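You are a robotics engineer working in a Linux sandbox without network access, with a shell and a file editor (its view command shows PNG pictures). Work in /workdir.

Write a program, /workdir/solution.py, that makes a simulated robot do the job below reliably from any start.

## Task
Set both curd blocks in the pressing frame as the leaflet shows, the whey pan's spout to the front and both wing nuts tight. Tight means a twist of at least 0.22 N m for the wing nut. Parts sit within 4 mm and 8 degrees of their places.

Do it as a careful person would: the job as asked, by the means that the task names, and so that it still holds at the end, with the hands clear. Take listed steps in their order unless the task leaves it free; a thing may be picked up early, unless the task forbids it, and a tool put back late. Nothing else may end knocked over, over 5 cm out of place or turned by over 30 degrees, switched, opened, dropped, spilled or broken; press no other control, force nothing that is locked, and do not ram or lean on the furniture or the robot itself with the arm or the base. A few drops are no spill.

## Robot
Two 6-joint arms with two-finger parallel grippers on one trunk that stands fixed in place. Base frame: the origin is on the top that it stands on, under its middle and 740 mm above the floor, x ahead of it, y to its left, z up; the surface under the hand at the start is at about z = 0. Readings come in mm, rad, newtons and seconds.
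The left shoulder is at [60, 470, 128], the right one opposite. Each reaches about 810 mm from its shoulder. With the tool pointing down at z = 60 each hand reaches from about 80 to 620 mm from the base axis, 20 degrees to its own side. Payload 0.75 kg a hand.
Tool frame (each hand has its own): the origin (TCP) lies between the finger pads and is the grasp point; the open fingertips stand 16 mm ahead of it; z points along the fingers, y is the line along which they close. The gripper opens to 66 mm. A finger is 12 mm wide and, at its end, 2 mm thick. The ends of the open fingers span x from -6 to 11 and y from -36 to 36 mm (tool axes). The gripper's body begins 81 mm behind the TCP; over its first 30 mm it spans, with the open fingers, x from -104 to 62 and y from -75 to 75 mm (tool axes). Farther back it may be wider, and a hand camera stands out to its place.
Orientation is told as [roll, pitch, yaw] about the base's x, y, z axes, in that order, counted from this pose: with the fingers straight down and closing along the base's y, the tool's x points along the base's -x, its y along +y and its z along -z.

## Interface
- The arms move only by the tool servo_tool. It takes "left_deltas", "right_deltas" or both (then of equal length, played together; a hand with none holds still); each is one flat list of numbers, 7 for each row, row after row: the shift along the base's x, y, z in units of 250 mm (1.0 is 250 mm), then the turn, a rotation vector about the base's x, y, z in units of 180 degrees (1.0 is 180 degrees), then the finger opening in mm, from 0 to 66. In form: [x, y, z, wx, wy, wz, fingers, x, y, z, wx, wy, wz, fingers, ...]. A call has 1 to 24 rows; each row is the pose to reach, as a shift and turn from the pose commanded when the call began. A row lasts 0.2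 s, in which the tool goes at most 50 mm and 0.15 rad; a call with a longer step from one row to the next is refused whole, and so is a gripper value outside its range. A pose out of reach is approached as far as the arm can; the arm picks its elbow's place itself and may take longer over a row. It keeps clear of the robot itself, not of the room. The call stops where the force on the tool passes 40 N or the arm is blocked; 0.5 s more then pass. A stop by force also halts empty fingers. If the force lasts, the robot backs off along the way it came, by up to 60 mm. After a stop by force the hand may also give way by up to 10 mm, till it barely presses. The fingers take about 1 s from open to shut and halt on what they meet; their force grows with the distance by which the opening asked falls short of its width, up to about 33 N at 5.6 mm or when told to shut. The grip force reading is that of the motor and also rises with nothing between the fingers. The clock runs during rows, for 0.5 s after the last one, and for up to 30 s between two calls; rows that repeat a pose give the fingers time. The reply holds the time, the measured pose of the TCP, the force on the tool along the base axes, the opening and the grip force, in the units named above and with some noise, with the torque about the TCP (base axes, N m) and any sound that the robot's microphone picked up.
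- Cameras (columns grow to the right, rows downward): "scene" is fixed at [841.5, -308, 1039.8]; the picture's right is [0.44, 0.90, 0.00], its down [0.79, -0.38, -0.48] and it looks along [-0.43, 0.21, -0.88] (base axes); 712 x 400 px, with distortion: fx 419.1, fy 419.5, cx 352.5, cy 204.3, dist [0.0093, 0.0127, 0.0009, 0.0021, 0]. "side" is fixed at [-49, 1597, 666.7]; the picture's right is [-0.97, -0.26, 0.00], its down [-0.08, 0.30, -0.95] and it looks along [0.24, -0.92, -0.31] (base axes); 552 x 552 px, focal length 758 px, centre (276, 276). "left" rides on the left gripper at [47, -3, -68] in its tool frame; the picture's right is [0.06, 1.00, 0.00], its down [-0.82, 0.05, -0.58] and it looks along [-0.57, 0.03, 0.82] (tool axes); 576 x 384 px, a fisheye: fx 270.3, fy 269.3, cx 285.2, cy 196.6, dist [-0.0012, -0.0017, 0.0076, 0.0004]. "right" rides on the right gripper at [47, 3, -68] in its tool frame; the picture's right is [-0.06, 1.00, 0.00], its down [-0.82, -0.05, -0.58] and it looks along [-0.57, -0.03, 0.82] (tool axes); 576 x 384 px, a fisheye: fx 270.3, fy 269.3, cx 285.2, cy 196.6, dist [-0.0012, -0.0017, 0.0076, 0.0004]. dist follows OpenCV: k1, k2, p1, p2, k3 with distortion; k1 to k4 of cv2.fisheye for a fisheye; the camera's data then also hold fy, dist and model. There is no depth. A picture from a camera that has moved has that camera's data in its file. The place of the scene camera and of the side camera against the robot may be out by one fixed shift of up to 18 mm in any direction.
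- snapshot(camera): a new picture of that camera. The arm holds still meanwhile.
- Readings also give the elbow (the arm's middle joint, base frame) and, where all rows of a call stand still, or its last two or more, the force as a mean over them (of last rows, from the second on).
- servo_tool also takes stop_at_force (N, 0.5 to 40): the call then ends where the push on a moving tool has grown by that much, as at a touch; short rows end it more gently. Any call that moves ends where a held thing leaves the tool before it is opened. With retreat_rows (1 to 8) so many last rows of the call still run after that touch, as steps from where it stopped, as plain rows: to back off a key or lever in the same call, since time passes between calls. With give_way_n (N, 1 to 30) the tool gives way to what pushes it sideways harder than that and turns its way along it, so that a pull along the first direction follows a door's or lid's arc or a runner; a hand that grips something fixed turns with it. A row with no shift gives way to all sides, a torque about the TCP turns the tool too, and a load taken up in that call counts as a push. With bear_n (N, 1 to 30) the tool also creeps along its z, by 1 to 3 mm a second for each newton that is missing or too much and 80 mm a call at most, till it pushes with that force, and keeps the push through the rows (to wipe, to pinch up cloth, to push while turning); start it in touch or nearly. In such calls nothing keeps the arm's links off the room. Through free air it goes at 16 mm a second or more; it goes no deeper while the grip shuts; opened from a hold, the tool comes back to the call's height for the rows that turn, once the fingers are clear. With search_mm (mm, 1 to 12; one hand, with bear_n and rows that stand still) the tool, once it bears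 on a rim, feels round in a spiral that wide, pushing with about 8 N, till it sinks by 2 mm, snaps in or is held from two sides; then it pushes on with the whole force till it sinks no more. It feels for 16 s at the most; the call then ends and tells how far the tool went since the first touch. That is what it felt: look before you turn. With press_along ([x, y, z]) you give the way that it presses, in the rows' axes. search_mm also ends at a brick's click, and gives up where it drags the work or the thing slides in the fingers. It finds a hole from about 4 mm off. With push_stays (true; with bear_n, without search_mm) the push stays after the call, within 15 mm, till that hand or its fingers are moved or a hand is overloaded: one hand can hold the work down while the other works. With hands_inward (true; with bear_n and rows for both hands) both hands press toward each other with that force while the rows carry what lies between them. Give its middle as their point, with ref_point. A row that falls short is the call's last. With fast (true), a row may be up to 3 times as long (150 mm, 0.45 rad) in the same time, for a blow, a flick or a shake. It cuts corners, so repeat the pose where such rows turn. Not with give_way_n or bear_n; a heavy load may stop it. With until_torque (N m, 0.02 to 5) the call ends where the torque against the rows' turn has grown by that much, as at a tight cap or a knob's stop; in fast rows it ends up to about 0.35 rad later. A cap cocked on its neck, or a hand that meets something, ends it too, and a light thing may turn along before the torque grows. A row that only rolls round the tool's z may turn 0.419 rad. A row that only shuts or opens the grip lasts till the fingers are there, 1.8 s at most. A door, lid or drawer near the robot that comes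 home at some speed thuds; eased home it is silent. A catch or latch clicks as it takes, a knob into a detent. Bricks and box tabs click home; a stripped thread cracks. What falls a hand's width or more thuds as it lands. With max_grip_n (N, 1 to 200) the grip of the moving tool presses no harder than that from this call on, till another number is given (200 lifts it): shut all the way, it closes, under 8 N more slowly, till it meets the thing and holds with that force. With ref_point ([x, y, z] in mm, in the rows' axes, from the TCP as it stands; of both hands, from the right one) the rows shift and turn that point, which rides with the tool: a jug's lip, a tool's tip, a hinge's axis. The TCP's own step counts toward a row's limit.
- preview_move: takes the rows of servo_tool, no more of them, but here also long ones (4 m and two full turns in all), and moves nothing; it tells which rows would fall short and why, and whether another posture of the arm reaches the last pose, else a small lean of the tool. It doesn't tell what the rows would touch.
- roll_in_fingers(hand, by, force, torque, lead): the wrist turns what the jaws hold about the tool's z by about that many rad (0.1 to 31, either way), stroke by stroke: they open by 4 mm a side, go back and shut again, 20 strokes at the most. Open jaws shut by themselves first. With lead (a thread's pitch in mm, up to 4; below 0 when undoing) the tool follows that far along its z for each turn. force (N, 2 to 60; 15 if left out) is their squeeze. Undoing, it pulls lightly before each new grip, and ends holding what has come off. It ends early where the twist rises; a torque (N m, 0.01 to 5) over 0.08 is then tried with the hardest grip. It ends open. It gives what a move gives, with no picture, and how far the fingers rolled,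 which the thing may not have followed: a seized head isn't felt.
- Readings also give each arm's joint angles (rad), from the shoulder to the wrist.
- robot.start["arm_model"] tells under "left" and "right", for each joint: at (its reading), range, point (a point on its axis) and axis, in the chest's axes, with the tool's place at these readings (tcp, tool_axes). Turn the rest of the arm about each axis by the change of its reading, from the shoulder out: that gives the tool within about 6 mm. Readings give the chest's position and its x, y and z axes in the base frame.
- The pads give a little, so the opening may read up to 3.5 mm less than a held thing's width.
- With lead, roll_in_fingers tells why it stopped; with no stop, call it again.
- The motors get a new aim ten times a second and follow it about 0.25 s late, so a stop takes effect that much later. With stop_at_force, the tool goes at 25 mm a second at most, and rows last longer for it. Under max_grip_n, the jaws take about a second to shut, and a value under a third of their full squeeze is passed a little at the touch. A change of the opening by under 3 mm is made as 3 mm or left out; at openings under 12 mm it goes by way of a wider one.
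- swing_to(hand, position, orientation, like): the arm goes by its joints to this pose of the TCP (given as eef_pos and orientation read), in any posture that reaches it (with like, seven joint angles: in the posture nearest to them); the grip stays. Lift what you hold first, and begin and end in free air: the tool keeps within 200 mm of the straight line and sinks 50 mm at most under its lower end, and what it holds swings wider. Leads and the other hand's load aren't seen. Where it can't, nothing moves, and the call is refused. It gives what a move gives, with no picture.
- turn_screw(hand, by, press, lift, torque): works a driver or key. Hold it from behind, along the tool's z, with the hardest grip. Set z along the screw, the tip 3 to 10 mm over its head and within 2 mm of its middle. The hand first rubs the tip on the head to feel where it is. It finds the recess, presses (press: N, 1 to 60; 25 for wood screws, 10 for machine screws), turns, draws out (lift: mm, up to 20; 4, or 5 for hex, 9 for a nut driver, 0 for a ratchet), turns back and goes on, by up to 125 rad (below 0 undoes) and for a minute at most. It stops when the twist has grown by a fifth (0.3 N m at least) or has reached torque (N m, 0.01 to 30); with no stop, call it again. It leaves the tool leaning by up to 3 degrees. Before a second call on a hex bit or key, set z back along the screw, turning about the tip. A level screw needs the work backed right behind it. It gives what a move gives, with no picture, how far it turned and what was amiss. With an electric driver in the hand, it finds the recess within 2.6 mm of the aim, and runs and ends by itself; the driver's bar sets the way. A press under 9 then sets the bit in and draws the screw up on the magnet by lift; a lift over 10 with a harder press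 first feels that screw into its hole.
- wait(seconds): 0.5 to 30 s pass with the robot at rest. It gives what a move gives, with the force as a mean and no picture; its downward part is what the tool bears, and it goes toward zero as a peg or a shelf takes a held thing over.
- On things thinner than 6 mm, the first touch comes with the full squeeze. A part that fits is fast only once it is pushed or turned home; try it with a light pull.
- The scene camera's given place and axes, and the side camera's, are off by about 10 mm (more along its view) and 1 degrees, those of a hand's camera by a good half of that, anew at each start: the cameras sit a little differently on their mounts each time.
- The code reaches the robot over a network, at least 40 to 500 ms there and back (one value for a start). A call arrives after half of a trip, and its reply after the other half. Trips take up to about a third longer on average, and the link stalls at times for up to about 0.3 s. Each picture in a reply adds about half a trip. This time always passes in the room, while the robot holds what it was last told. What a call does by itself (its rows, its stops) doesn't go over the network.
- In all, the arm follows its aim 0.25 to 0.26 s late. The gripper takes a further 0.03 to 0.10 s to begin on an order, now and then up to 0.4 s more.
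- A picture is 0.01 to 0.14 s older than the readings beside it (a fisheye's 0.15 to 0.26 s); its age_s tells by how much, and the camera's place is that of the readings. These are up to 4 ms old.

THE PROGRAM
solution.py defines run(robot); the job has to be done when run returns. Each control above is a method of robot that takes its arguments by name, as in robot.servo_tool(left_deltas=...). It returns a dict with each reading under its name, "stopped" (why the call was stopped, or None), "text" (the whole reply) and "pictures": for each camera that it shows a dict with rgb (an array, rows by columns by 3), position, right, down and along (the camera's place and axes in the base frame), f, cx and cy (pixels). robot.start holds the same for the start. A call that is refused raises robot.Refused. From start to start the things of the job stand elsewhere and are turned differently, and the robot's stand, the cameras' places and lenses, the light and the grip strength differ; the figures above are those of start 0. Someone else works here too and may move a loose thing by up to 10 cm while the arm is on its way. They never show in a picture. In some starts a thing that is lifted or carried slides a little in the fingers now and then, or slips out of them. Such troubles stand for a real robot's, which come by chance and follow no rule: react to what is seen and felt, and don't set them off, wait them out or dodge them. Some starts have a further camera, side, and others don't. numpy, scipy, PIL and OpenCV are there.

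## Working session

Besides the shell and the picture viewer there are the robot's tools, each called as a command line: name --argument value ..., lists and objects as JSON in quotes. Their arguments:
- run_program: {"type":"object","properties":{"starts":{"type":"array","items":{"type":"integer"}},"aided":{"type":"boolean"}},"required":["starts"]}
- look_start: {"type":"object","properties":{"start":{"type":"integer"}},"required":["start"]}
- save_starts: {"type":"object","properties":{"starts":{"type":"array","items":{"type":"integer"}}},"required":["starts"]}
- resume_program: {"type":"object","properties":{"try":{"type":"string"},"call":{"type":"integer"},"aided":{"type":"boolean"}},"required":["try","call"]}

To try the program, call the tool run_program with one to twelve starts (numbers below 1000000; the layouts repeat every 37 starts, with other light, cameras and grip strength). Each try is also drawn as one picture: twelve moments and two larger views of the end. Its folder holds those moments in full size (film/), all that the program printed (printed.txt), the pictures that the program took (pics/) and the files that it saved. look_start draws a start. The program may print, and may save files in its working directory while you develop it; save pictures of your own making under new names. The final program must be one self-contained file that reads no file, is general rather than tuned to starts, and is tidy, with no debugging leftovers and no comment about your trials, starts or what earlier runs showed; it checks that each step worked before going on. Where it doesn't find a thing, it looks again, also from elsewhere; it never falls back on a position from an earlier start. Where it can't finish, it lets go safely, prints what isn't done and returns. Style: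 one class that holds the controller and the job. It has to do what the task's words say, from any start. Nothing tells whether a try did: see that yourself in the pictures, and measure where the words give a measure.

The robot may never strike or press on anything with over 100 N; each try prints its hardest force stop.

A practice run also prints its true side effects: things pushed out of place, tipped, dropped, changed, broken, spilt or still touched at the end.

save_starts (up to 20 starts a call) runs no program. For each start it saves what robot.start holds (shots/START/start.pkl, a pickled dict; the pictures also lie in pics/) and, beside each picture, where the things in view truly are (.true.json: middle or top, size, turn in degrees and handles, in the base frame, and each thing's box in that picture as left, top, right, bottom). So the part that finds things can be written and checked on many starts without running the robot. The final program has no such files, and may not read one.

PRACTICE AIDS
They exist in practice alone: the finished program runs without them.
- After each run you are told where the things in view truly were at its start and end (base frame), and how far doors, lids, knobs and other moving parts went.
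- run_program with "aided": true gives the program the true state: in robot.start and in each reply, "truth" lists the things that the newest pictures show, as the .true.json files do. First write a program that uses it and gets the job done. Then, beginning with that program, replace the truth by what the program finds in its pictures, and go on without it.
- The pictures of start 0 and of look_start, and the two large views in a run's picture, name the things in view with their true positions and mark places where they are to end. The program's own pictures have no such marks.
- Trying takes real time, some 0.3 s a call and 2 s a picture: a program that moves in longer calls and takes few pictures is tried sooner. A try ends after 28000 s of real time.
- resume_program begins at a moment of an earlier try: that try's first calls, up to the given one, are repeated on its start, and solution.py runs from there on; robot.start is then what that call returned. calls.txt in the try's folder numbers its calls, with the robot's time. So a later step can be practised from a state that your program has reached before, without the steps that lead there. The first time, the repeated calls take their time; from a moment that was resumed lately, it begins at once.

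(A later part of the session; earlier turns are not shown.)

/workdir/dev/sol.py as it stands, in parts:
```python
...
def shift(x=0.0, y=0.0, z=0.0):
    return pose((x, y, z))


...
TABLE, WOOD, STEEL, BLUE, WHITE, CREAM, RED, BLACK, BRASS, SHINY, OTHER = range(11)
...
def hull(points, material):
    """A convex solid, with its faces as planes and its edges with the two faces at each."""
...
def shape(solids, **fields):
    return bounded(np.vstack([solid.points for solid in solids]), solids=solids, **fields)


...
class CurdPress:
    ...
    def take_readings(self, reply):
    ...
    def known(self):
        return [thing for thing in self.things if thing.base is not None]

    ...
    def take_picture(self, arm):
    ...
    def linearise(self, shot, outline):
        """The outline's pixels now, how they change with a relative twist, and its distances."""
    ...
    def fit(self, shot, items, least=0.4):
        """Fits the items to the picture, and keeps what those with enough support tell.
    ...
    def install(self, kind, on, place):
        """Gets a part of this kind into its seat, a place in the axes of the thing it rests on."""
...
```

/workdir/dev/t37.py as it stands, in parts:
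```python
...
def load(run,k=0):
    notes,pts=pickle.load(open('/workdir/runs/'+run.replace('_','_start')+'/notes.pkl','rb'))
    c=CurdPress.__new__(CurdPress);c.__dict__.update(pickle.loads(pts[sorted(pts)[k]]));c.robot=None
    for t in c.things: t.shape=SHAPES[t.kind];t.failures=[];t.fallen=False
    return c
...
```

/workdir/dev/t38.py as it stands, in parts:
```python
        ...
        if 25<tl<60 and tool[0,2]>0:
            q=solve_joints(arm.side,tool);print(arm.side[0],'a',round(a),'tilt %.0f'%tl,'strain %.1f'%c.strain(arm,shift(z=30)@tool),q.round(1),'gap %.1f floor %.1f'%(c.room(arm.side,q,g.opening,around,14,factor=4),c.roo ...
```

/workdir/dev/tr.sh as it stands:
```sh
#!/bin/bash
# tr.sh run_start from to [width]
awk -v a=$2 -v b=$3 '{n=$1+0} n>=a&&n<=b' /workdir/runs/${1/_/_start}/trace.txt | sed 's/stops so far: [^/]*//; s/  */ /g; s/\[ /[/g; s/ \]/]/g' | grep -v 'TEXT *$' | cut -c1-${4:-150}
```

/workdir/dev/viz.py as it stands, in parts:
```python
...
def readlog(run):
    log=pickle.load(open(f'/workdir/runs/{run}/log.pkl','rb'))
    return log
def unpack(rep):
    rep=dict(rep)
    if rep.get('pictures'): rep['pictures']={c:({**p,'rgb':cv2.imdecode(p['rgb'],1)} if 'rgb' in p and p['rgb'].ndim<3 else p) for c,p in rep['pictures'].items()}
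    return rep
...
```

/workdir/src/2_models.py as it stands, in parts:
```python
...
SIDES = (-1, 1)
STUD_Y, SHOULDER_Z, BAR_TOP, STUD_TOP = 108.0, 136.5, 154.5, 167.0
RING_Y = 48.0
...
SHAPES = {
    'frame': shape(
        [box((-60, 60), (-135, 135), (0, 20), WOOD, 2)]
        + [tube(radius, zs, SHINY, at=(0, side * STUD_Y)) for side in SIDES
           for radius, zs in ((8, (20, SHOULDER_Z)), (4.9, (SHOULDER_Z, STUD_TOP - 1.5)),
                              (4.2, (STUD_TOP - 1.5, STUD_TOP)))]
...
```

```bash
cd /workdir/dev; export OPENBLAS_NUM_THREADS=1; diff ../tmp/src_v2/2_models.py ../src/2_models.py | head -120; for r in 019 022; do grep -h -A8 "TAKE curd" ../runs/${r}_*/trace.txt | grep -A3 "fingers 0" | grep "fingers\|inhand" | sed 's/  */ /g; s/rel.*inhand/inhand/; s/F \[.*//' | cut -c1-70 | paste - - | head -30; echo; done
```

```text
68c68,69
<     ('nut', [((0, -0.5, 10), ACROSS, 20)], 25, 0.001, 3, -1.2, 1.3))}
---
>     ('nut', [((0, 0, 10), ACROSS + side * np.pi / 8, 18.6) for side in SIDES],
>      25, 0.001, 3, -1.2, 1.3))}
70a72,94
> # For parts that can topple: the angles about their y at which they then rest, and the height
> # and the width at which they are gripped along their y to be stood up again.
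> TOPPLING = {kind: Record(rests=np.radians(rests), height=height, width=width)
>             for kind, rests, height, width in (
>     ('mould', [90], 33, 59), ('curd', [90], 23, 49), ('follower', [123], 6, 50),
>     ('spring', [90], 20, 28), ('pad', [49, 90, 180], 13, 34), ('nut', [100], 19, 49))}
> 
> 
> def resting(kind, angle):
>     """The pose of a part that lies on the table at this angle, its middle over the origin."""
>     frame = turn(Y_AXIS, angle) @ shift(*-SHAPES[kind].middle)
>     return shift(z=-carry(frame, SHAPES[kind].points)[:, 2].min()) @ frame
> 
> 
> def raised(angle):
>     """The angle at which a toppled part is put down next: upright, or a quarter turn nearer."""
>     return angle - np.sign(angle) * ACROSS if abs(angle) > 1.66 else 0.0
> 
> 
> def toppled(frame):
>     return lean(frame) > 0.4
> 
> 
108c132
< LEADS = np.array([(0, 3), (-18, 14), (-5.5, 6), (0, 1), (0, 3.5), (0, 1.5)]) * 1e-3
---
> LEADS = np.array([(0, 3), (-19, 16), (-6, 7), (0, 1.7), (0, 3.8), (0, 2)]) * 1e-3
130a155,163
> def ways_to_right(kind):
>     """Poses of the tool in the axes of a toppled part, from all round its y."""
>     width, point = TOPPLING[kind].width, shift(z=TOPPLING[kind].height)
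>     return [Record(tool=point @ turn(Y_AXIS, tilt) @ DOWNWARD @ shift(*-PAD_MIDDLE - back * Z_AXIS),
>                    width=width, opening=min(width + 15, FULL_OPENING), tilt=0, cost=0.1 * back,
>                    give=5 * (kind == 'curd'))
>             for back in (0, 2, 5) for tilt in np.radians(np.arange(-180, 180, 9))]
> 
> 
131a165
> RIGHTING_GRIPS = {kind: ways_to_right(kind) for kind in TOPPLING}
 297 fingers 0 -> 44.9 	 299 look r curd sup 0.60 inhand [2.2 1.7 1.4] [ 0.1 0.1 -0.2] | fr98 
 322 fingers 0 -> 44.5 	 324 look r curd sup 0.57 inhand [ 1.4 0.7 -2.2] [ 0. -6.9 -0.5] | fr7
 286 fingers 0 -> 44.3 	 288 look r curd sup 0.59 inhand [1.1 1.2 0.4] [ 0.2 -0.2 -0.3] | fr81
 306 fingers 0 -> 43.9 	 308 look r curd sup 0.56 inhand [ 0.3 -0.1 1.2] [ 0.3 -1.9 0.2] | fr9
 257 fingers 0 -> 44.5 	 259 look r curd sup 0.64 inhand [ 0.6 -1. -0. ] [ 0. -0.9 0.1] | fr10
 278 fingers 0 -> 43.9 	 280 look l curd sup 0.62 inhand [2.8 1.2 4.1] [-0. -0.1 0. ] | fr51 p
 307 fingers 0 -> 44.5 	 309 look r curd sup 0.57 inhand [0.7 1.7 1. ] [ 0.1 -0.4 -0.2] | fr10
 154 fingers 0 -> 46.0 	 156 look r curd sup 0.64 inhand [ 1.2 0.4 -0.6] [-1.6 -0.4 0.1] | fr9
 183 fingers 0 -> 42.2 	 185 look r curd sup 0.57 inhand [1.5 2.4 2. ] [ 0.1 -0.7 0. ] | fr85 
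 168 fingers 0 -> 44.7 	 170 look r curd sup 0.62 inhand [ 1.5 -0.5 0.7] [-0.2 -1. 0. ] | fr77
 195 fingers 0 -> 44.7 	 224 fingers 0 -> 44.9 
 226 look l curd sup 0.67 inhand [-0.9 0.1 -3.3] [-1.6 -5.1 0.1] | fr3	 251 fingers 0 -> 44.1 
 278 fingers 0 -> 45.2 	 280 look l curd sup 0.66 inhand [-0.4 -0.3 -1. ] [-0.7 -5. -0. ] | fr
 192 fingers 0 -> 44.1 	 194 look r curd sup 0.66 inhand [ 0.8 0.3 -0.6] [ 0.5 -4.8 -0.2] | fr
 215 fingers 0 -> 44.8 	 217 look l curd sup 0.70 inhand [ 1. -0.8 1.5] [-1.1 -3.7 -0.1] | fr2
 238 fingers 0 -> 44.1 	 240 look r curd sup 0.58 inhand [0.8 1.6 1.2] [ 0.1 -0.3 -0.2] | fr97
 154 fingers 0 -> 41.2 	 156 look r curd sup 0.52 inhand [ 2.5 -2.6 1.4] [ 0.1 -0.8 -0. ] | fr
 181 fingers 0 -> 46.3 	 183 look l curd sup 0.83 inhand [-0.7 -0.2 0.2] [ 0.1 -2.3 -0.1] | fr
 210 fingers 0 -> 44.4 	 212 look r curd sup 0.60 inhand [1.9 0.6 0.3] [ 1.9 0.4 -0. ] | fr100
 254 fingers 0 -> 58.7 	 255 fingers 64 -> 63.6 
 262 fingers 0 -> 58.7 	 263 fingers 64 -> 63.7 
 270 fingers 0 -> 58.5 	 271 fingers 64 -> 64.5 
 278 fingers 0 -> 58.7 	 279 fingers 64 -> 63.7 
 288 fingers 0 -> 58.5 	 289 fingers 64 -> 64.5 
 298 fingers 0 -> 58.7 	 299 fingers 64 -> 63.7 
 307 fingers 0 -> 58.5 	 308 fingers 64 -> 63.6 
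 155 fingers 0 -> 42.4 	 157 look r curd sup 0.64 inhand [ 5.9 0.2 -4.9] [-0.1 -0.2 0. ] | fr9
 175 fingers 0 -> 42.5 	 177 look r curd sup 0.55 inhand [0.5 2.1 1.8] [ 0. -1.2 -0.2] | fr100
 201 fingers 0 -> 57.8 	 202 fingers 64 -> 63.8 
 211 fingers 0 -> 59.6 	 212 fingers 64 -> 63.6 

 141 fingers 0 -> 44.1 	 143 look r curd sup 0.56 inhand [ 0.6 1.9 -0.4] [-0. -0.3 0.1] | fr92
 167 fingers 0 -> 44.5 	 169 look r curd sup 0.63 inhand [ 1. 0.1 -0.2] [ 1. -5.6 0. ] | fr91 
 194 fingers 0 -> 0.0 	 195 fingers 64 -> 63.8 
 203 fingers 0 -> 0.0 	 204 fingers 64 -> 64.2 
 150 fingers 0 -> 44.5 	 152 look r curd sup 0.63 inhand [ 3.7 -0.1 -3. ] [ 0.1 -1.7 -0.4] | f
 188 fingers 0 -> 44.5 	 190 look r curd sup 0.82 inhand [ 1. -0. 1.9] [ 0.1 -3. 0.1] | fr86 l
 125 fingers 0 -> 44.8 	 127 look r curd sup 0.84 inhand [ 6.2 1.5 -14.2] [-0.1 1.3 0.2] | fr9
 149 fingers 0 -> 42.1 	 151 look r curd sup 0.59 inhand [-0.6 -1.9 1.7] [ 0.1 -1.3 -0.4] | fr
 157 fingers 0 -> 42.2 	 159 look r curd sup 0.57 inhand [0.7 2.5 0.8] [-0.1 -0.6 -0.2] | fr84
 186 fingers 0 -> 0.0 	 187 fingers 64 -> 64.3 
 196 fingers 0 -> 7.4 	 197 fingers 64 -> 64.0 
 206 fingers 0 -> 6.7 	 207 fingers 64 -> 64.3 
 214 fingers 0 -> 0.0 	 215 fingers 64 -> 64.3 
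 225 fingers 0 -> 0.0 	 226 fingers 64 -> 63.7 
 149 fingers 0 -> 43.9 	 151 look r curd sup 0.64 inhand [ 2.8 -0.6 2.1] [-0.4 0.3 0.1] | fr93
 185 fingers 0 -> 41.8 	 187 look r curd sup 0.58 inhand [-0. -1.4 -0. ] [-0. -1. -0.1] | fr10
 213 fingers 0 -> 0.0 	 214 fingers 64 -> 63.8 
 225 fingers 0 -> 0.0 	 226 fingers 64 -> 64.2 
 152 fingers 0 -> 41.8 	 154 look r curd sup 0.69 inhand [ 5.6 0.9 -6.3] [ 0.1 0.1 -0.1] | fr9
 186 fingers 0 -> 0.4 	 187 fingers 64 -> 64.0 
 195 fingers 0 -> 0.0 	 196 fingers 64 -> 63.8 
 204 fingers 0 -> 0.0 	 205 fingers 64 -> 64.0 
 168 fingers 0 -> 42.6 	 170 look r curd sup 0.53 inhand [-1. -2.2 0.5] [ 0. -1.3 0.2] | fr81 
 193 fingers 0 -> 45.2 	 221 fingers 0 -> 0.0 
 222 fingers 64 -> 63.6 	 231 fingers 0 -> 0.0 
 232 fingers 64 -> 63.5 	 187 fingers 0 -> 43.1 
 189 look r curd sup 0.64 inhand [-0.2 1. -0.2] [ 0.3 -5.2 0.3] | le57	 216 fingers 0 -> 46.6 
 218 look r curd sup 0.85 inhand [0.4 0.4 1.2] [ 0.2 -1.9 0.1] | fr100	 241 fingers 0 -> 0.0 
 242 fingers 64 -> 64.4 	 250 fingers 0 -> 0.0 
 251 fingers 64 -> 63.6 	 260 fingers 0 -> 0.0 
```

```bash
cd /workdir/dev; export OPENBLAS_NUM_THREADS=1; ./tr.sh 022_13 119 167 170
```

```text
 119 look r mould sup 0.71 rel [0.5 1.1 0.2] lean 0.0 yaw -0.2 | fr99 le100 pa84 ba100 gu65 mo71 mo84 cu94 cu100 fo86
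119 CHECKPOINT curd
119 TAKE curd right tilt 16 cost 1.6 lean 0 to 0 [510. -161.4 0.1]
 121 look r curd sup 0.98 rel [141. -168.2 -27.8] lean 0.1 yaw 29.9 | fr74 le98 pa23 ba100 gu95 mo100 mo100 cu98
 123 look r curd sup 0.99 rel [142.1 -168.2 -27.8] lean 0.1 yaw 29.9 | fr97 le100 pa0 cu99
 124 glide err [-0.4 -0.9 -0.8] [0.2 0.1 0.] F [1.6 0.5 1.9] w 65.9 
 125 fingers 0 -> 44.8 F [-2.1 -1.7 2.7]
 126 glide err [-0.6 0.1 -0.] [-0.1 0.3 0.2] F [-0.5 0.2 -4.1] w 42.4 
 127 look r curd sup 0.84 rel [149.4 -165.8 -12.7] lean 0.8 yaw 30.2 inhand [6.2 1.5 -14.2] [-0.1 1.3 0.2] | fr90 le90 pa0 cu84
127 PUT [-22.6 19.1 -6.5 8.7]
 129 look r curd sup 0.33 rel [-0.6 1.1 91.6] lean 0.3 yaw 60.0 inhand [6.2 1.5 -14.3] [-0.1 1.3 0.2] | fr100 le100 pa100 ba62 gu96 mo93 mo92 cu33
 131 look r curd sup 0.84 rel [0.6 2.7 86.2] lean 3.0 yaw 60.1 inhand [11. 1.7 -5.4] [-0.9 4.2 0.5] | fr100 le100 pa99 ba100 gu93 mo94 mo86 cu84
 132 glide err [0.1 -0.6 -0.1] [0. -0.2 -0.1] F [-5.4 -8.6 -3.] w 42.7 
 133 look r curd sup 0.92 rel [2. 5.6 66.] lean 8.8 yaw 60.0 inhand [15.9 0.4 -7.2] [2. 12.5 -0.1] | fr100 le100 pa96 ba100 gu93 mo97 mo83 cu92
 134 glide err [1.2 -0.5 -1.] [0. -0.1 0.1] F [-6.7 -11.4 -4.7] w 42.7 
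 135 look r curd sup 0.91 rel [1.1 0.6 64.9] lean 0.4 yaw 60.0 inhand [16.1 0.2 -7.3] [2.3 12.6 -0.2] | fr100 le100 pa99 ba100 gu93 mo98 mo78 cu91 fo100
 136 glide err [0.5 -0.5 0.1] [0.2 -0. 0.2] F [6.8 12.2 3.] w 42.7 
 137 look r curd sup 0.98 rel [0.8 0.8 56.1] lean 0.6 yaw 60.2 inhand [16.3 0. -7.5] [2.7 12.7 -0.2] | fr100 le100 pa98 ba100 gu94 mo97 mo75 cu98 fo100
 138 glide err [0.3 0.5 9.9] [1. -0.7 0.1] F [0.8 1.3 -2.1] w 43.5 
 139 glide err [1.4 1.4 5.9] [0.7 -0.4 -0.2] F [-2.9 -4.4 1.7] w 43.5 
 140 glide err [-0.8 1. -2.] [0.3 -0.1 -0.] F [1.8 2.5 2.] w 43.5 
 141 fingers 64 -> 63.5 F [2.1 1.8 1.9]
 142 glide err [0.3 0.2 -1.7] [-0.2 0.1 0.2] F [-6.8 -10.2 -3.3] w 63.5 
 143 look r curd sup 0.00 rel [-1.5 0.7 0.] lean 0.4 yaw 0.0 | fr79 le100 pa99 ba100 gu89 mo98 mo51 fo100
143 CHECKPOINT curd
143 TAKE curd right tilt 0 cost 1.0 lean 0 to 0 [409.4 -310.9 0.1]
 145 look r curd sup 1.00 rel [39.8 -222.7 -28.2] lean 0.1 yaw 30.0 | fr100 le86 pa86 gu82 mo70 mo72 cu100 fo96 fo100 nu100
 147 look r curd sup 1.00 rel [39.8 -223.3 -28.2] lean 0.0 yaw 30.0 | fr94 le86 pa80 gu77 mo78 cu100
 148 glide err [0.4 0.7 -0.9] [-0. 0. -0.2] F [1.2 0.2 2.7] w 63.5 
 149 fingers 0 -> 42.1 F [1. 0. 1.8]
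 150 glide err [1.1 0.5 1.] [0.2 -0.2 -0.] F [0.9 -0.1 -5.] w 41.3 
 151 look r curd sup 0.59 rel [39.7 -220.5 2.6] lean 1.1 yaw 29.9 inhand [-0.6 -1.9 1.7] [0.1 -1.3 -0.4] | fr96 le93 pa88 gu52 mo85 cu59
151 PUT [-22.2 18.9 -8.2 8.4]
 153 look r curd sup 0.65 rel [2.5 3.3 211.3] lean 6.0 yaw 44.9 inhand [-0.8 -2.1 1.] [0.3 -1.4 -0.4] | fr88 le73 pa97 gu93 mo96 mo71 cu65 fo89 pa91
 155 look r curd sup 0.71 rel [-0.5 0.8 75.1] lean 0.1 yaw 45.2 inhand [-0.6 -1.9 1.] [0.3 -1.7 -0.5] | fr99 le98 pa94 ba100 gu83 mo79 mo80 cu71 fo86
 156 glide err [0.4 0. 1.6] [0. -0.2 -0.1] F [6.3 7.2 1.1] w 41.3 
 157 look r curd sup 0.74 rel [0.5 -0.3 67.9] lean 0.3 yaw 44.9 inhand [-0.5 -1.9 1.] [0.2 -1.6 -0.5] | fr100 le98 pa94 ba100 gu83 mo74 mo88 cu74 fo86
 158 glide err [0.6 -0.2 -1.4] [-0. -0.1 -0.2] F [-0.7 -1. 0.2] w 41.3 
 159 look r curd sup 0.81 rel [10.1 6.2 47.7] lean 10.0 yaw 44.9 inhand [10.7 0.5 -6.2] [0.7 8.3 -0.4] | fr100 le99 pa95 ba100 gu77 mo74 mo85 cu81 fo73
 160 glide err [1.4 0.4 1.6] [0.4 -0.4 -0.] F [-5. -6. -1.3] w 41.3 
 161 glide err [1.2 0.5 1.4] [0.2 -0.2 -0.] F [-4.8 -6.7 -2.8] w 41.3 
 162 glide err [-0.2 -0.8 -1.] [-0.3 0.2 -0.] F [2.6 2.8 2.6] w 41.0 
 163 fingers 64 -> 64.3 F [1.3 1. 0.7]
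 164 glide err [0.1 0.5 -2.] [-0. -0. -0.] F [-5.5 -6.1 -3.8] w 64.3 
 165 look r curd sup 1.00 rel [-1.3 -1.1 30.1] lean 1.5 yaw 45.0 | fr97 le99 pa92 ba100 gu80 mo86 mo73 cu100 fo81
 166 glide err [0.2 0.4 -1.1] [0.1 -0.1 0.1] F [-7.5 -8.3 -4.6] w 64.3 
 167 look r curd sup 0.00 rel [-0.2 -1.2 -0.1] lean 0.3 yaw 0.0 | fr91 le98 pa93 ba100 gu86 mo94 mo59 fo80
167 CHECKPOINT follower
167 TAKE follower right tilt 16 cost 0.7 lean 0 to 0 [244.1 -166.3 0.]
```

```bash
cd /workdir/dev; export OPENBLAS_NUM_THREADS=1; cat look.py; python look.py 022_13 123 127 129 131 137 143 cols=3
```

```text
# python look.py run n1 n2 ... [s=scale] [crop=x0,y0,x1,y1] : draws the fits of these looks
from viz import *
import sys,glob
opt=dict(a.split('=') for a in sys.argv[2:] if '=' in a);sc=float(opt.get('s',1));ims=[]
for a in [a for a in sys.argv[1:] if '=' not in a]:
    if '_' in a:
        run='/workdir/runs/'+a.replace('_','_start');log=pickle.load(open(run+'/log.pkl','rb'));notes,pts=pickle.load(open(run+'/notes.pkl','rb'));first=max(pts)-(len(log)-1);continue
    n=int(a)
    name,kw,rep=log[n-first];im=unpack(rep)['pictures'][kw['camera']]['rgb']
    if sc!=1: im=cv2.resize(im,None,fx=sc,fy=sc,interpolation=cv2.INTER_CUBIC)
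    if n in notes and 'raw' not in opt:
        for kind,sup,px,found,nor,score in notes[n]['out']:
            for u,w,d in zip(px,score,((px-found)*nor).sum(1)): cv2.circle(im,tuple(int(x) for x in((u+.5)*sc-.5)*8),6,(255,0,0) if w<.25 else (0,255,0) if abs(d)<1 else (255,0,255),-1,cv2.LINE_AA,3)
    im=np.ascontiguousarray(im[::-1,::-1])
    if 'crop' in opt: x0,y0,x1,y1=(int(int(v)*sc) for v in opt['crop'].split(','));im=np.ascontiguousarray(im[y0:y1,x0:x1])
    cv2.putText(im,str(n),(5,18),0,.6,(255,255,0),2);ims.append(im)
save('look',tile(ims,int(opt.get('cols',2 if len(ims)>1 else 1))))
```

View /workdir/tmp/look.png

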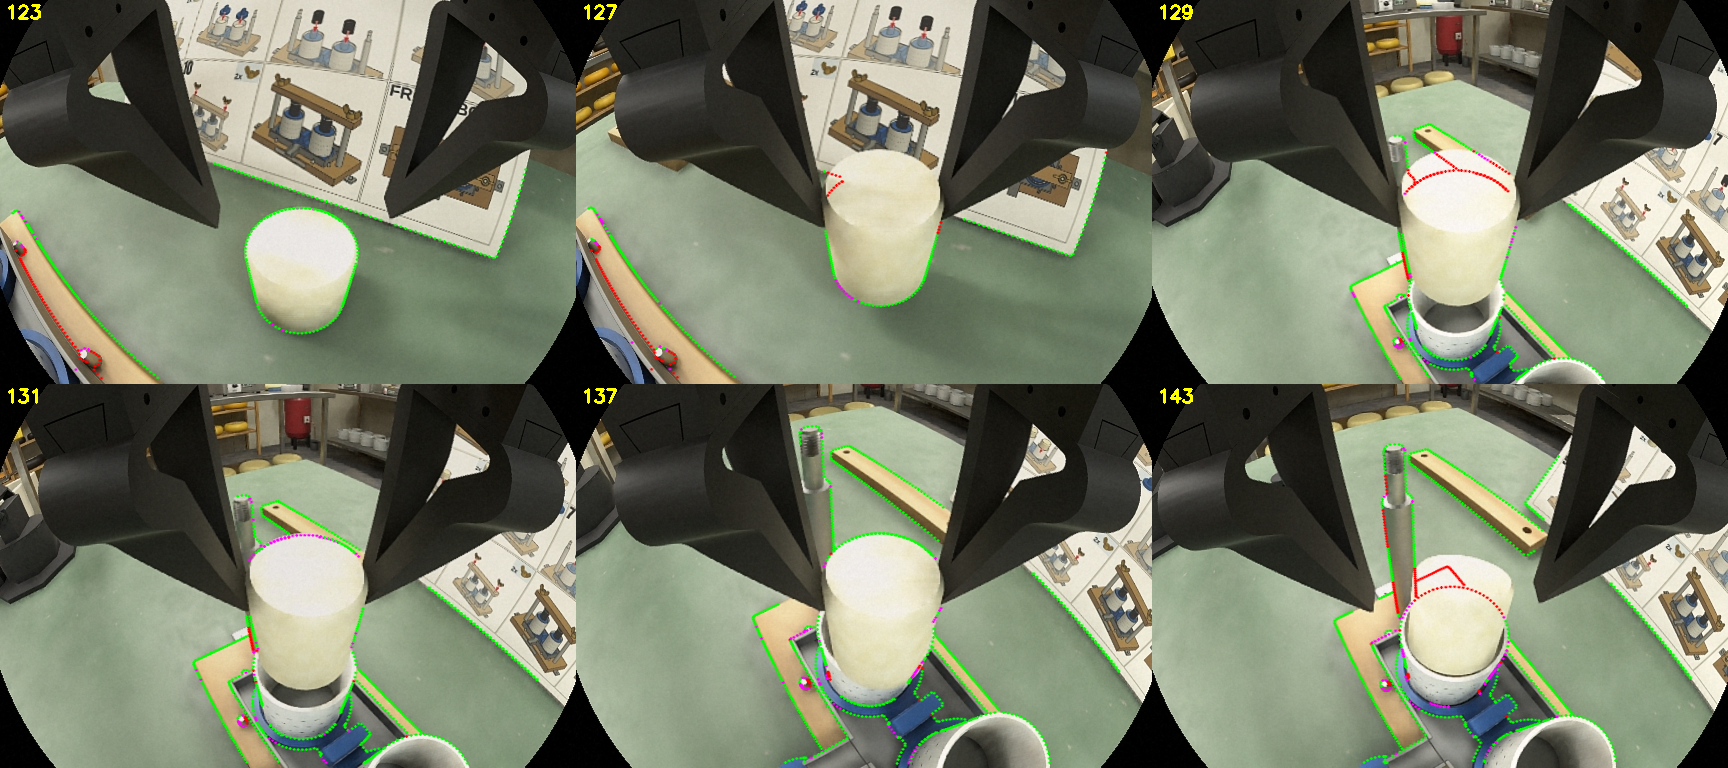

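```bash
cd /workdir/dev; export OPENBLAS_NUM_THREADS=1; python look.py 022_19 154 167 169 175 177 182 cols=3
```

```text
(no output)
```

View /workdir/tmp/look.png

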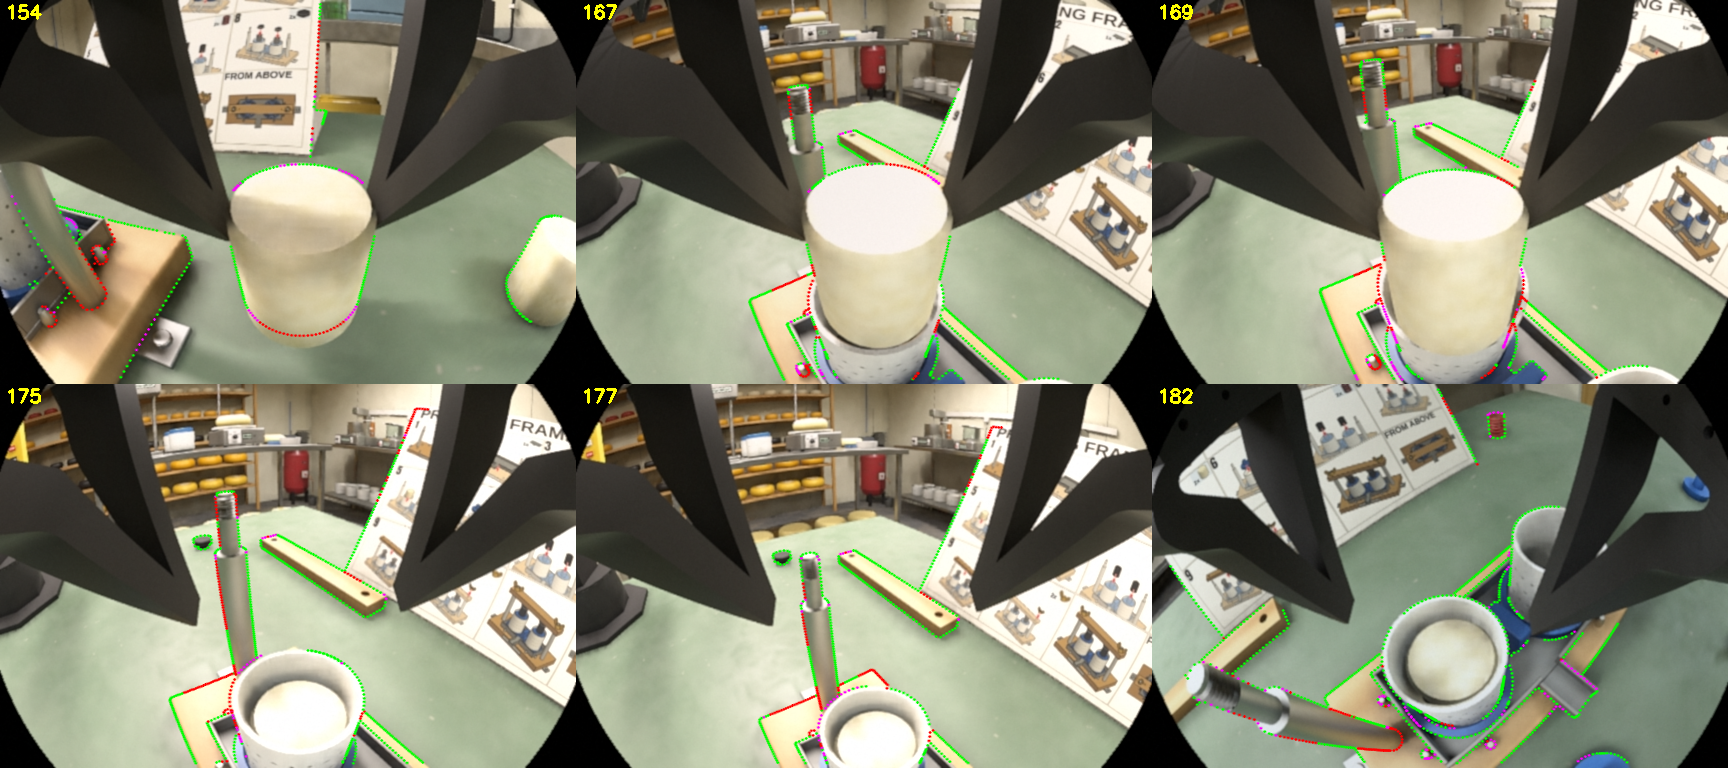

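```bash
cd /workdir/dev; export OPENBLAS_NUM_THREADS=1; python look.py 022_11 143 169 022_12 152 190 022_16 159 022_18 151 187 022_20 170 022_13 151 022_21 189 218 022_19 154 cols=6 s=1.5 crop=200,130,400,384
```

```text
(no output)
```

View /workdir/tmp/look.png

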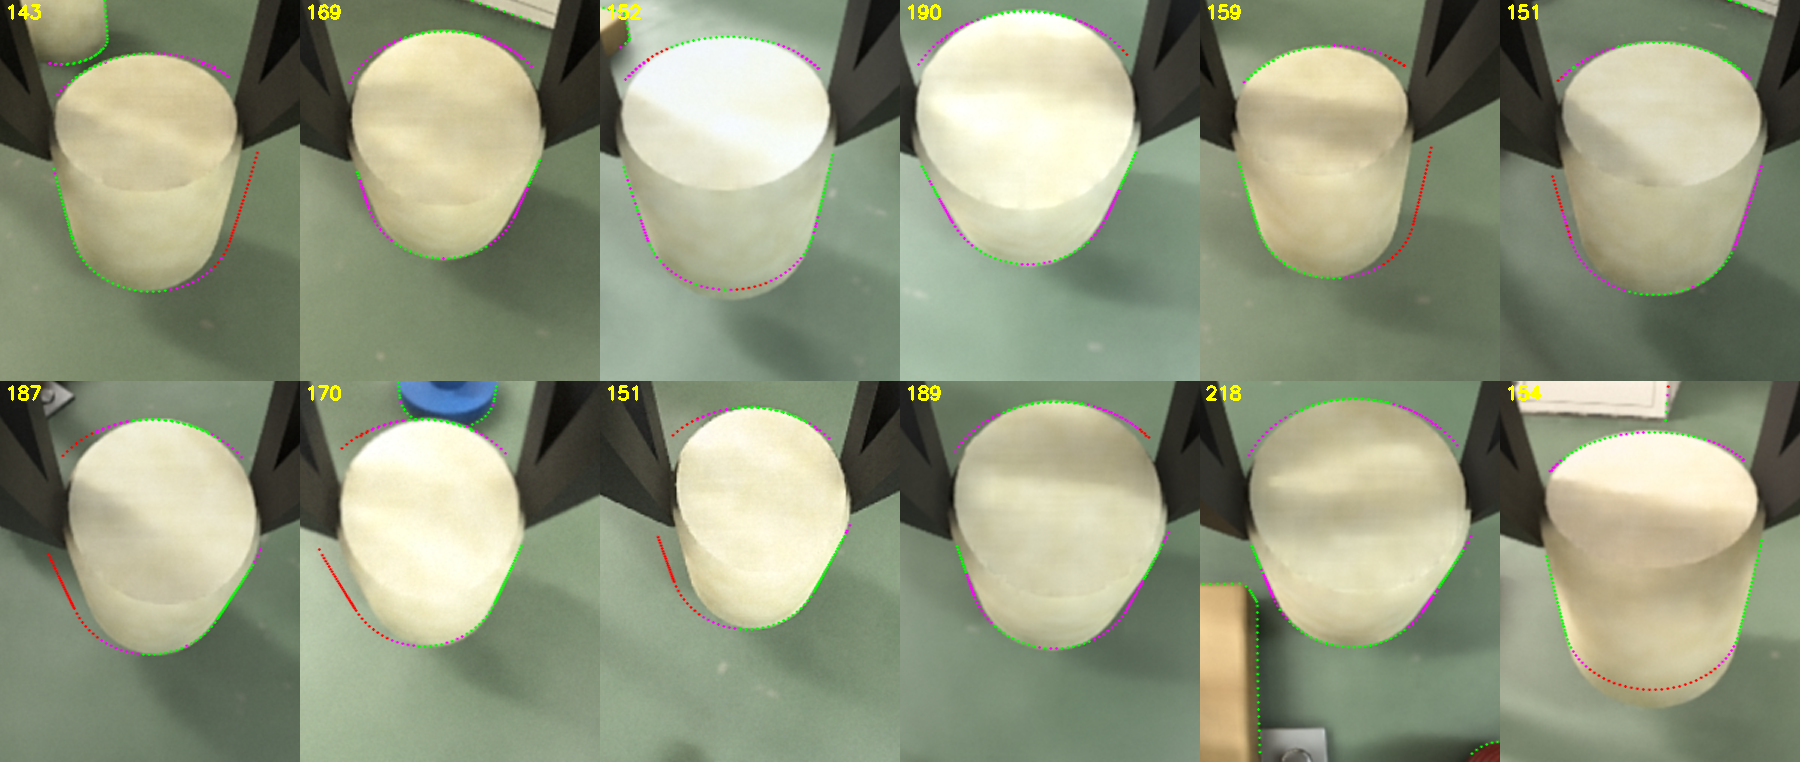

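```bash
cd /workdir/dev; export OPENBLAS_NUM_THREADS=1; cat viz.py | head -40; cat t36.py
```

```text
from sol import *
import pickle,time
np.set_printoptions(precision=2,suppress=True,linewidth=190)
KIND={'whey pan':'pan','mould guide':'guide','baby mould':'mould','curd block':'curd','mould follower':'follower','press spring':'spring','spring pad':'pad','pressing bar':'bar','wing nut':'nut','leaflet':'leaflet'}
def save(n,im): cv2.imwrite('/workdir/tmp/'+n+'.png',np.ascontiguousarray(im[:,:,::-1]) if im.ndim==3 else im)
def tile(ims,cols):
    ims=list(ims)
    while len(ims)%cols: ims.append(ims[0]*0)
    return np.vstack([np.hstack(ims[r:r+cols]) for r in range(0,len(ims),cols)])
PAL=np.array([(0,110,0),(220,160,80),(130,130,130),(0,0,255),(255,255,255),(255,255,120),(255,0,0),(60,0,60),(255,120,0),(0,0,0),(0,0,0)],np.float32)
def classes(shot): return np.clip(np.einsum('khw,kc->hwc',shot.likely/shot.likely.sum(0),PAL),0,255).astype(np.uint8)
def draw(c,shot,outlines=None,sc=1,base=None,flip=True):
    im=(shot.lens['rgb'] if base is None else base).copy()
    m=cv2.resize(shot.open.astype(np.uint8),im.shape[1::-1],interpolation=cv2.INTER_NEAREST);im[(m==0),0]=np.minimum(im[m==0,0].astype(int)+35,255)
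    if sc!=1: im=cv2.resize(im,None,fx=sc,fy=sc,interpolation=cv2.INTER_CUBIC)
    outlines=list(shot.seen.values()) if outlines is None else outlines;T=[]
    for o in outlines:
        if o.item.kind!='arm' and o.item.base is None: continue
        px=c.linearise(shot,o)[0];miss=((px-o.found)*o.normals).sum(1)
        for u,w,d in zip(px,o.score,miss): cv2.circle(im,tuple(int(x) for x in((u+.5)*sc-.5)*8),7,(255,0,0) if w<.25 else (0,255,0) if abs(d)<1 else (255,0,255),-1,cv2.LINE_AA,3)
        T.append((px.mean(0)*sc,'%s %.2f'%(o.item.kind[:2],o.support)))
    H,W=im.shape[:2]
    if flip: im=np.ascontiguousarray(im[::-1,::-1])
    for u,t in T: cv2.putText(im,t,(int(W-u[0])+10,int(H-u[1])-10) if flip else (int(u[0]),int(u[1])),0,.4,(255,255,0),1)
    return im
def errors(c,truth):
    out=[]
    for t in c.known():
        T=c.pose_of(t);m=carry(T,t.shape.middle);tr=[np.array(x['centre']) for x in truth if KIND.get(x['name'])==t.kind]
        e=min((m-x for x in tr),key=np.linalg.norm) if tr else m
        out.append('%s(%.0f,%.0f)'%(t.kind[:3],e[0],e[1]))
    return ' '.join(out)
def readlog(run):
    log=pickle.load(open(f'/workdir/runs/{run}/log.pkl','rb'))
    return log
def unpack(rep):
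    rep=dict(rep)
    if rep.get('pictures'): rep['pictures']={c:({**p,'rgb':cv2.imdecode(p['rgb'],1)} if 'rgb' in p and p['rgb'].ndim<3 else p) for c,p in rep['pictures'].items()}
    return rep
class Fake:
# survey replay: python t36.py run_start [show list] | python t36.py 019 012
from viz import *
import common,sys,glob
def replay(run,show=False):
    st=int(run.split('start')[1]);log=readlog(run);r=Fake(unpack(log[0][2]));c=CurdPress(r);tr=common.truth(st%37);ims={};t0=time.time();low=[]
    V={'left':[],'right':[]};last=None
    for n,(name,kw,rep) in enumerate(log):
        if name!='snapshot': last=rep
        elif log[n-1][0]!='snapshot' and n<30: V[kw['camera']].append((n,last,rep))
    left,right=c.arms;old=int(run[:3])<22
    def at(arm,v): c.take_readings(v[1]);r.rep=unpack(v[2])
    for arm in c.arms:
        at(arm,V[arm.side][0]);arm.calibrated=c.calibrate_fingers(c.take_picture(arm))
        if not arm.calibrated: print('fingers fail')
    c.doubt[right.offset.start,right.offset.start]=0
    for arm,vs in((right,V['right'][:5] if old else V['right'][1:6]),(left,V['left'][4::-1] if old else V['left'][1:6])):
      if arm is left: c.loosen_waist(right)
      for v in vs:
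        at(arm,v);n=v[0]
        sh=c.look(arm);sup=[o.support for o in sh.seen.values() if o.count>12];txt=' '.join('%s%.0f'%(o.item.kind[:2],o.support*100) for o in sh.seen.values());c.discover(sh)
        if sup: low.append(np.mean(sup))
        if show: ims[n]=draw(c,sh);print(n,arm.side[0],txt,'||',errors(c,tr),'\n     ',np.degrees(c.state[arm.offset]).round(1),c.state[arm.camera.block][:3].round(1))
    E=[]
    for t in c.known():
        m=carry(c.pose_of(t),t.shape.middle);x=[np.array(x['centre']) for x in tr if KIND.get(x['name'])==t.kind]
        if x: E.append((min(np.linalg.norm((m-y)[:2]) for y in x),t.kind))
    tp=[true_pose(t)[1] for t in tr if t['name']=='whey pan']
    print(run,'%.0fs'%(time.time()-t0),'low %.2f'%min(low),'worst',' '.join('%s%.0f'%(k[:3],e) for e,k in sorted(E)[::-1][:3]),'| missing',[t.kind for t in c.things if t.trust<1],'pan %.0f votes %.0f'%(np.degrees(wrapped(heading(c.pose_of(c.pan))-heading(tp[0]))),c.pan.votes) if tp and c.pan.base is not None else '',flush=True)
    return c,ims
if __name__=='__main__':
    if len(sys.argv)>1 and '_' in sys.argv[1]:
        c,ims=replay(sys.argv[1].replace('_','_start'),True)
        if len(sys.argv)>2: save('look',tile([ims[int(k)] for k in sys.argv[2].split(',')],2))
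    else:
        from multiprocessing import Pool
        def f(run): replay(run)
        runs=[x.split('/')[-1] for p in sys.argv[1:] for x in sorted(glob.glob('/workdir/runs/'+p+'*'))]
        with Pool(2) as P: P.map(f,runs,1)
```

```bash
cd /workdir/dev; export OPENBLAS_NUM_THREADS=1; cat > rp.py <<'E'
# tolerant replay of a recorded run from one of its checkpoints
from viz import *
import glob,sys
class Stop(Exception): pass
class Player:
    class Refused(Exception): pass
    def __init__(s,log,i,stop): s.log,s.i,s.stop=log,i,stop;s.last=next(r for n,k,r in log[i::-1] if n!='snapshot');s.c=None
    def snapshot(s,camera):
        while s.log[s.i+1][0]!='snapshot': s.i+=1;s.last=s.log[s.i][2];s.c.take_readings(s.last)
        s.i+=1
        if s.i>s.stop: raise Stop
        return unpack(s.log[s.i][2])
    def move(s,**k):
        if s.i+1>s.stop: raise Stop
        if s.log[s.i+1][0]!='snapshot': s.i+=1;s.last=s.log[s.i][2]
        return s.last
    servo_tool=swing_to=move
def points(run): return pickle.load(open('/workdir/runs/'+run.replace('_','_start')+'/notes.pkl','rb'))[1]
def restore(run,call,stop=10**6,cls=CurdPress):
    d=run.replace('_','_start');log=readlog(d);pts=points(run)
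    c=cls.__new__(cls);c.__dict__.update(pickle.loads(pts[call]));c.robot=Player(log,call,stop);c.robot.c=c
    for t in c.things: t.shape=SHAPES[t.kind]
    return c
def trace(run): return open('/workdir/runs/'+run.replace('_','_start')+'/trace.txt').read().split('\n')
def marks(run,kind): return [int(l.split()[0]) for l in trace(run) if l.endswith('CHECKPOINT '+kind)]
def seat_args(c,kind):
    I=c.installed;k=sum(t.kind==kind for t in I);of=lambda n:[t for t in I if t.kind==n]
    if kind=='pan': return c.frame,shift(z=20)
    if kind=='guide': return I[0],shift(z=4)
    if kind=='mould': return I[1],shift(y=(RING_Y,-RING_Y)[k])
    if kind=='curd': return of('mould')[k],shift(z=4)
    if kind=='follower': return of('mould')[k],shift(z=50)
    if kind=='spring': return of('follower')[k],shift(z=12)
    if kind=='pad': return of('spring')[k],shift(z=32)
    if kind=='bar': return c.frame,shift(z=SHOULDER_Z)
    return c.frame,shift(0,SIDES[k]*STUD_Y,STUD_TOP-3)
E
cat > t39.py <<'E'
from rp import *
from scipy.optimize import least_squares
def oval(sx,sy,sz,n=32):
    a=np.arange(n)*2*np.pi/n
    return shape([hull([(r*sx*np.cos(t),r*sy*np.sin(t),23+(z-23)*sz) for t in a for r,z in((22.5,0),(24.5,2),(24.5,44),(22.5,46))],CREAM)])
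class C(CurdPress):
    def look(s,arm,watched=None,elsewhere=None):
        if watched is not None and arm.load: s.arm=arm;s.shot=s.take_picture(arm);raise Stop
        return super().look(arm,watched,elsewhere)
ims=[]
for d in sorted(glob.glob('/workdir/runs/022*')):
    run=d.split('/')[-1].replace('start','')
    for n in marks(run,'curd'):
        c=restore(run,n,n+14,C)
        try: c.install('curd',*seat_args(c,'curd'))
        except Stop: pass
        if not hasattr(c,'shot'): continue
        arm=c.arm;t=arm.load;st,db=c.state.copy(),c.doubt.copy();res=[]
        for extra in (0,1.5,3):
            for sx,sz in((1,1),(1.04,1),(1,1.05),(1.04,1.05)):
                c.state,c.doubt=st.copy(),db.copy();t.shape=oval(sx,(arm.opening+extra)/49,sz)
                o=[o for o in c.fit(c.shot,c.known()) if o.item is t]
                if not o: continue
                o=o[0];px=c.linearise(c.shot,o)[0];miss=((px-o.found)*o.normals).sum(1);g=o.score>.3
                res.append((np.sqrt(np.minimum(miss[g]**2,4).mean()),extra,sx,sz,o.support,c.state[t.block][:3].copy(),np.degrees(c.state[t.block][3:])))
        res.sort(key=lambda r:r[0])
        print(run,n,'w',arm.opening,'tilt %.0f'%np.degrees(arm.grip.tilt),' | '.join('%.2f e%.1f x%.2f z%.2f s%.2f %s'%(*r[:5],r[5].round(1)) for r in res[:3]),flush=True)
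E
timeout 560 python t39.py
```

```text
022_11 133 w 43.7 tilt 16 0.46 e1.5 x1.04 z1.00 s1.00 [-0.7  0.1  2.9] | 0.47 e1.5 x1.00 z1.05 s1.00 [-0.3  0.1  3.2] | 0.71 e1.5 x1.00 z1.00 s0.96 [0.4 0.2 0.9]
022_11 160 w 44.5 tilt 0 0.55 e0.0 x1.00 z1.00 s0.99 [-0.5 -0.1  0.1] | 0.57 e0.0 x1.00 z1.05 s0.99 [-0.8 -0.1  1. ] | 0.62 e0.0 x1.04 z1.00 s1.00 [-1.4 -0.   1.3]
022_12 144 w 44.1 tilt 16 0.40 e1.5 x1.04 z1.00 s0.90 [-1.6  0.9  1.4] | 0.47 e1.5 x1.00 z1.05 s0.90 [-1.2  0.9  1.8] | 0.56 e1.5 x1.04 z1.05 s0.90 [-1.7  0.9  2.8]
022_12 181 w 44.5 tilt 0 0.42 e1.5 x1.04 z1.00 s1.00 [-1.1  0.5  1.5] | 0.54 e1.5 x1.04 z1.05 s1.00 [-1.2  0.5  2.5] | 0.58 e1.5 x1.00 z1.05 s0.99 [-0.4  0.5  1.1]
022_13 119 w 42.4 tilt 16 0.19 e1.5 x1.04 z1.05 s0.99 [-2.2 -0.6 -0.9] | 0.29 e1.5 x1.00 z1.05 s0.97 [-1.5 -0.7 -0.2] | 0.34 e1.5 x1.00 z1.00 s0.97 [-1.1 -0.7  0.6]
022_13 143 w 41.3 tilt 0 0.33 e1.5 x1.04 z1.00 s1.00 [-1.3  0.6  1.8] | 0.38 e1.5 x1.00 z1.05 s1.00 [-0.6  0.6  1.4] | 0.41 e1.5 x1.00 z1.00 s1.00 [-0.1  0.6  0.1]
022_16 150 w 42.2 tilt 16 0.27 e1.5 x1.00 z1.00 s1.00 [-0.5  0.7 -0.2] | 0.54 e3.0 x1.04 z1.05 s1.00 [-2.1  0.7  3.2] | 0.59 e1.5 x1.00 z1.05 s1.00 [-1.4  0.7  2. ]
022_18 142 w 43.8 tilt 16 0.47 e1.5 x1.04 z1.00 s1.00 [-1.2  0.1  1. ] | 0.50 e1.5 x1.00 z1.05 s1.00 [-0.9 -0.   1.4] | 0.51 e1.5 x1.00 z1.00 s0.98 [-0.1  0.1 -0.8]
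022_18 178 w 41.4 tilt 0 0.33 e1.5 x1.04 z1.00 s1.00 [-0.9 -0.8  1.3] | 0.38 e1.5 x1.00 z1.00 s1.00 [ 0.2 -0.8 -0.2] | 0.40 e1.5 x1.00 z1.05 s1.00 [-0.1 -0.9  0.9]
022_19 146 w 42.2 tilt 24 0.28 e1.5 x1.00 z1.00 s1.00 [-0.9  0.1  0.6] | 0.40 e3.0 x1.04 z1.05 s1.00 [-2.1 -0.1  4. ] | 0.76 e1.5 x1.04 z1.00 s1.00 [-1.7  0.   2.1]
022_20 161 w 41.0 tilt 0 0.43 e1.5 x1.04 z1.00 s1.00 [-0.1 -1.3  1.9] | 0.48 e1.5 x1.00 z1.00 s1.00 [ 0.9 -1.3  0.4] | 0.49 e1.5 x1.00 z1.05 s1.00 [ 0.7 -1.3  1.5]
022_21 179 w 43.3 tilt 0 0.52 e1.5 x1.04 z1.00 s0.98 [ 1.2 -0.2  2.2] | 0.58 e1.5 x1.04 z1.05 s0.98 [ 1.  -0.3  3.2] | 0.59 e1.5 x1.00 z1.05 s0.98 [ 2.  -0.3  1.8]
022_21 210 w 46.1 tilt 0 0.54 e0.0 x1.00 z1.00 s1.00 [-0.2  0.   0.3] | 0.56 e0.0 x1.00 z1.05 s1.00 [-0.4 -0.   1.3] | 0.56 e1.5 x1.04 z1.00 s0.99 [-1.2 -0.1  1.8]
022_22 142 w 44.0 tilt 8 0.50 e1.5 x1.04 z1.00 s0.98 [-1.3  0.6  1.5] | 0.51 e0.0 x1.00 z1.00 s0.99 [-0.5  0.5 -0. ] | 0.55 e1.5 x1.04 z1.05 s0.99 [-1.5  0.6  2.7]Traceback (most recent call last):
  File "/workdir/dev/t39.py", line 15, in <module>
    try: c.install('curd',*seat_args(c,'curd'))
         ~~~~~~~~~^^^^^^^^^^^^^^^^^^^^^^^^^^^^^
  File "/workdir/dev/sol.py", line 1775, in install
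    raise Stuck(f'the {kind} cannot be reached')
sol.Stuck: the curd cannot be reached
```

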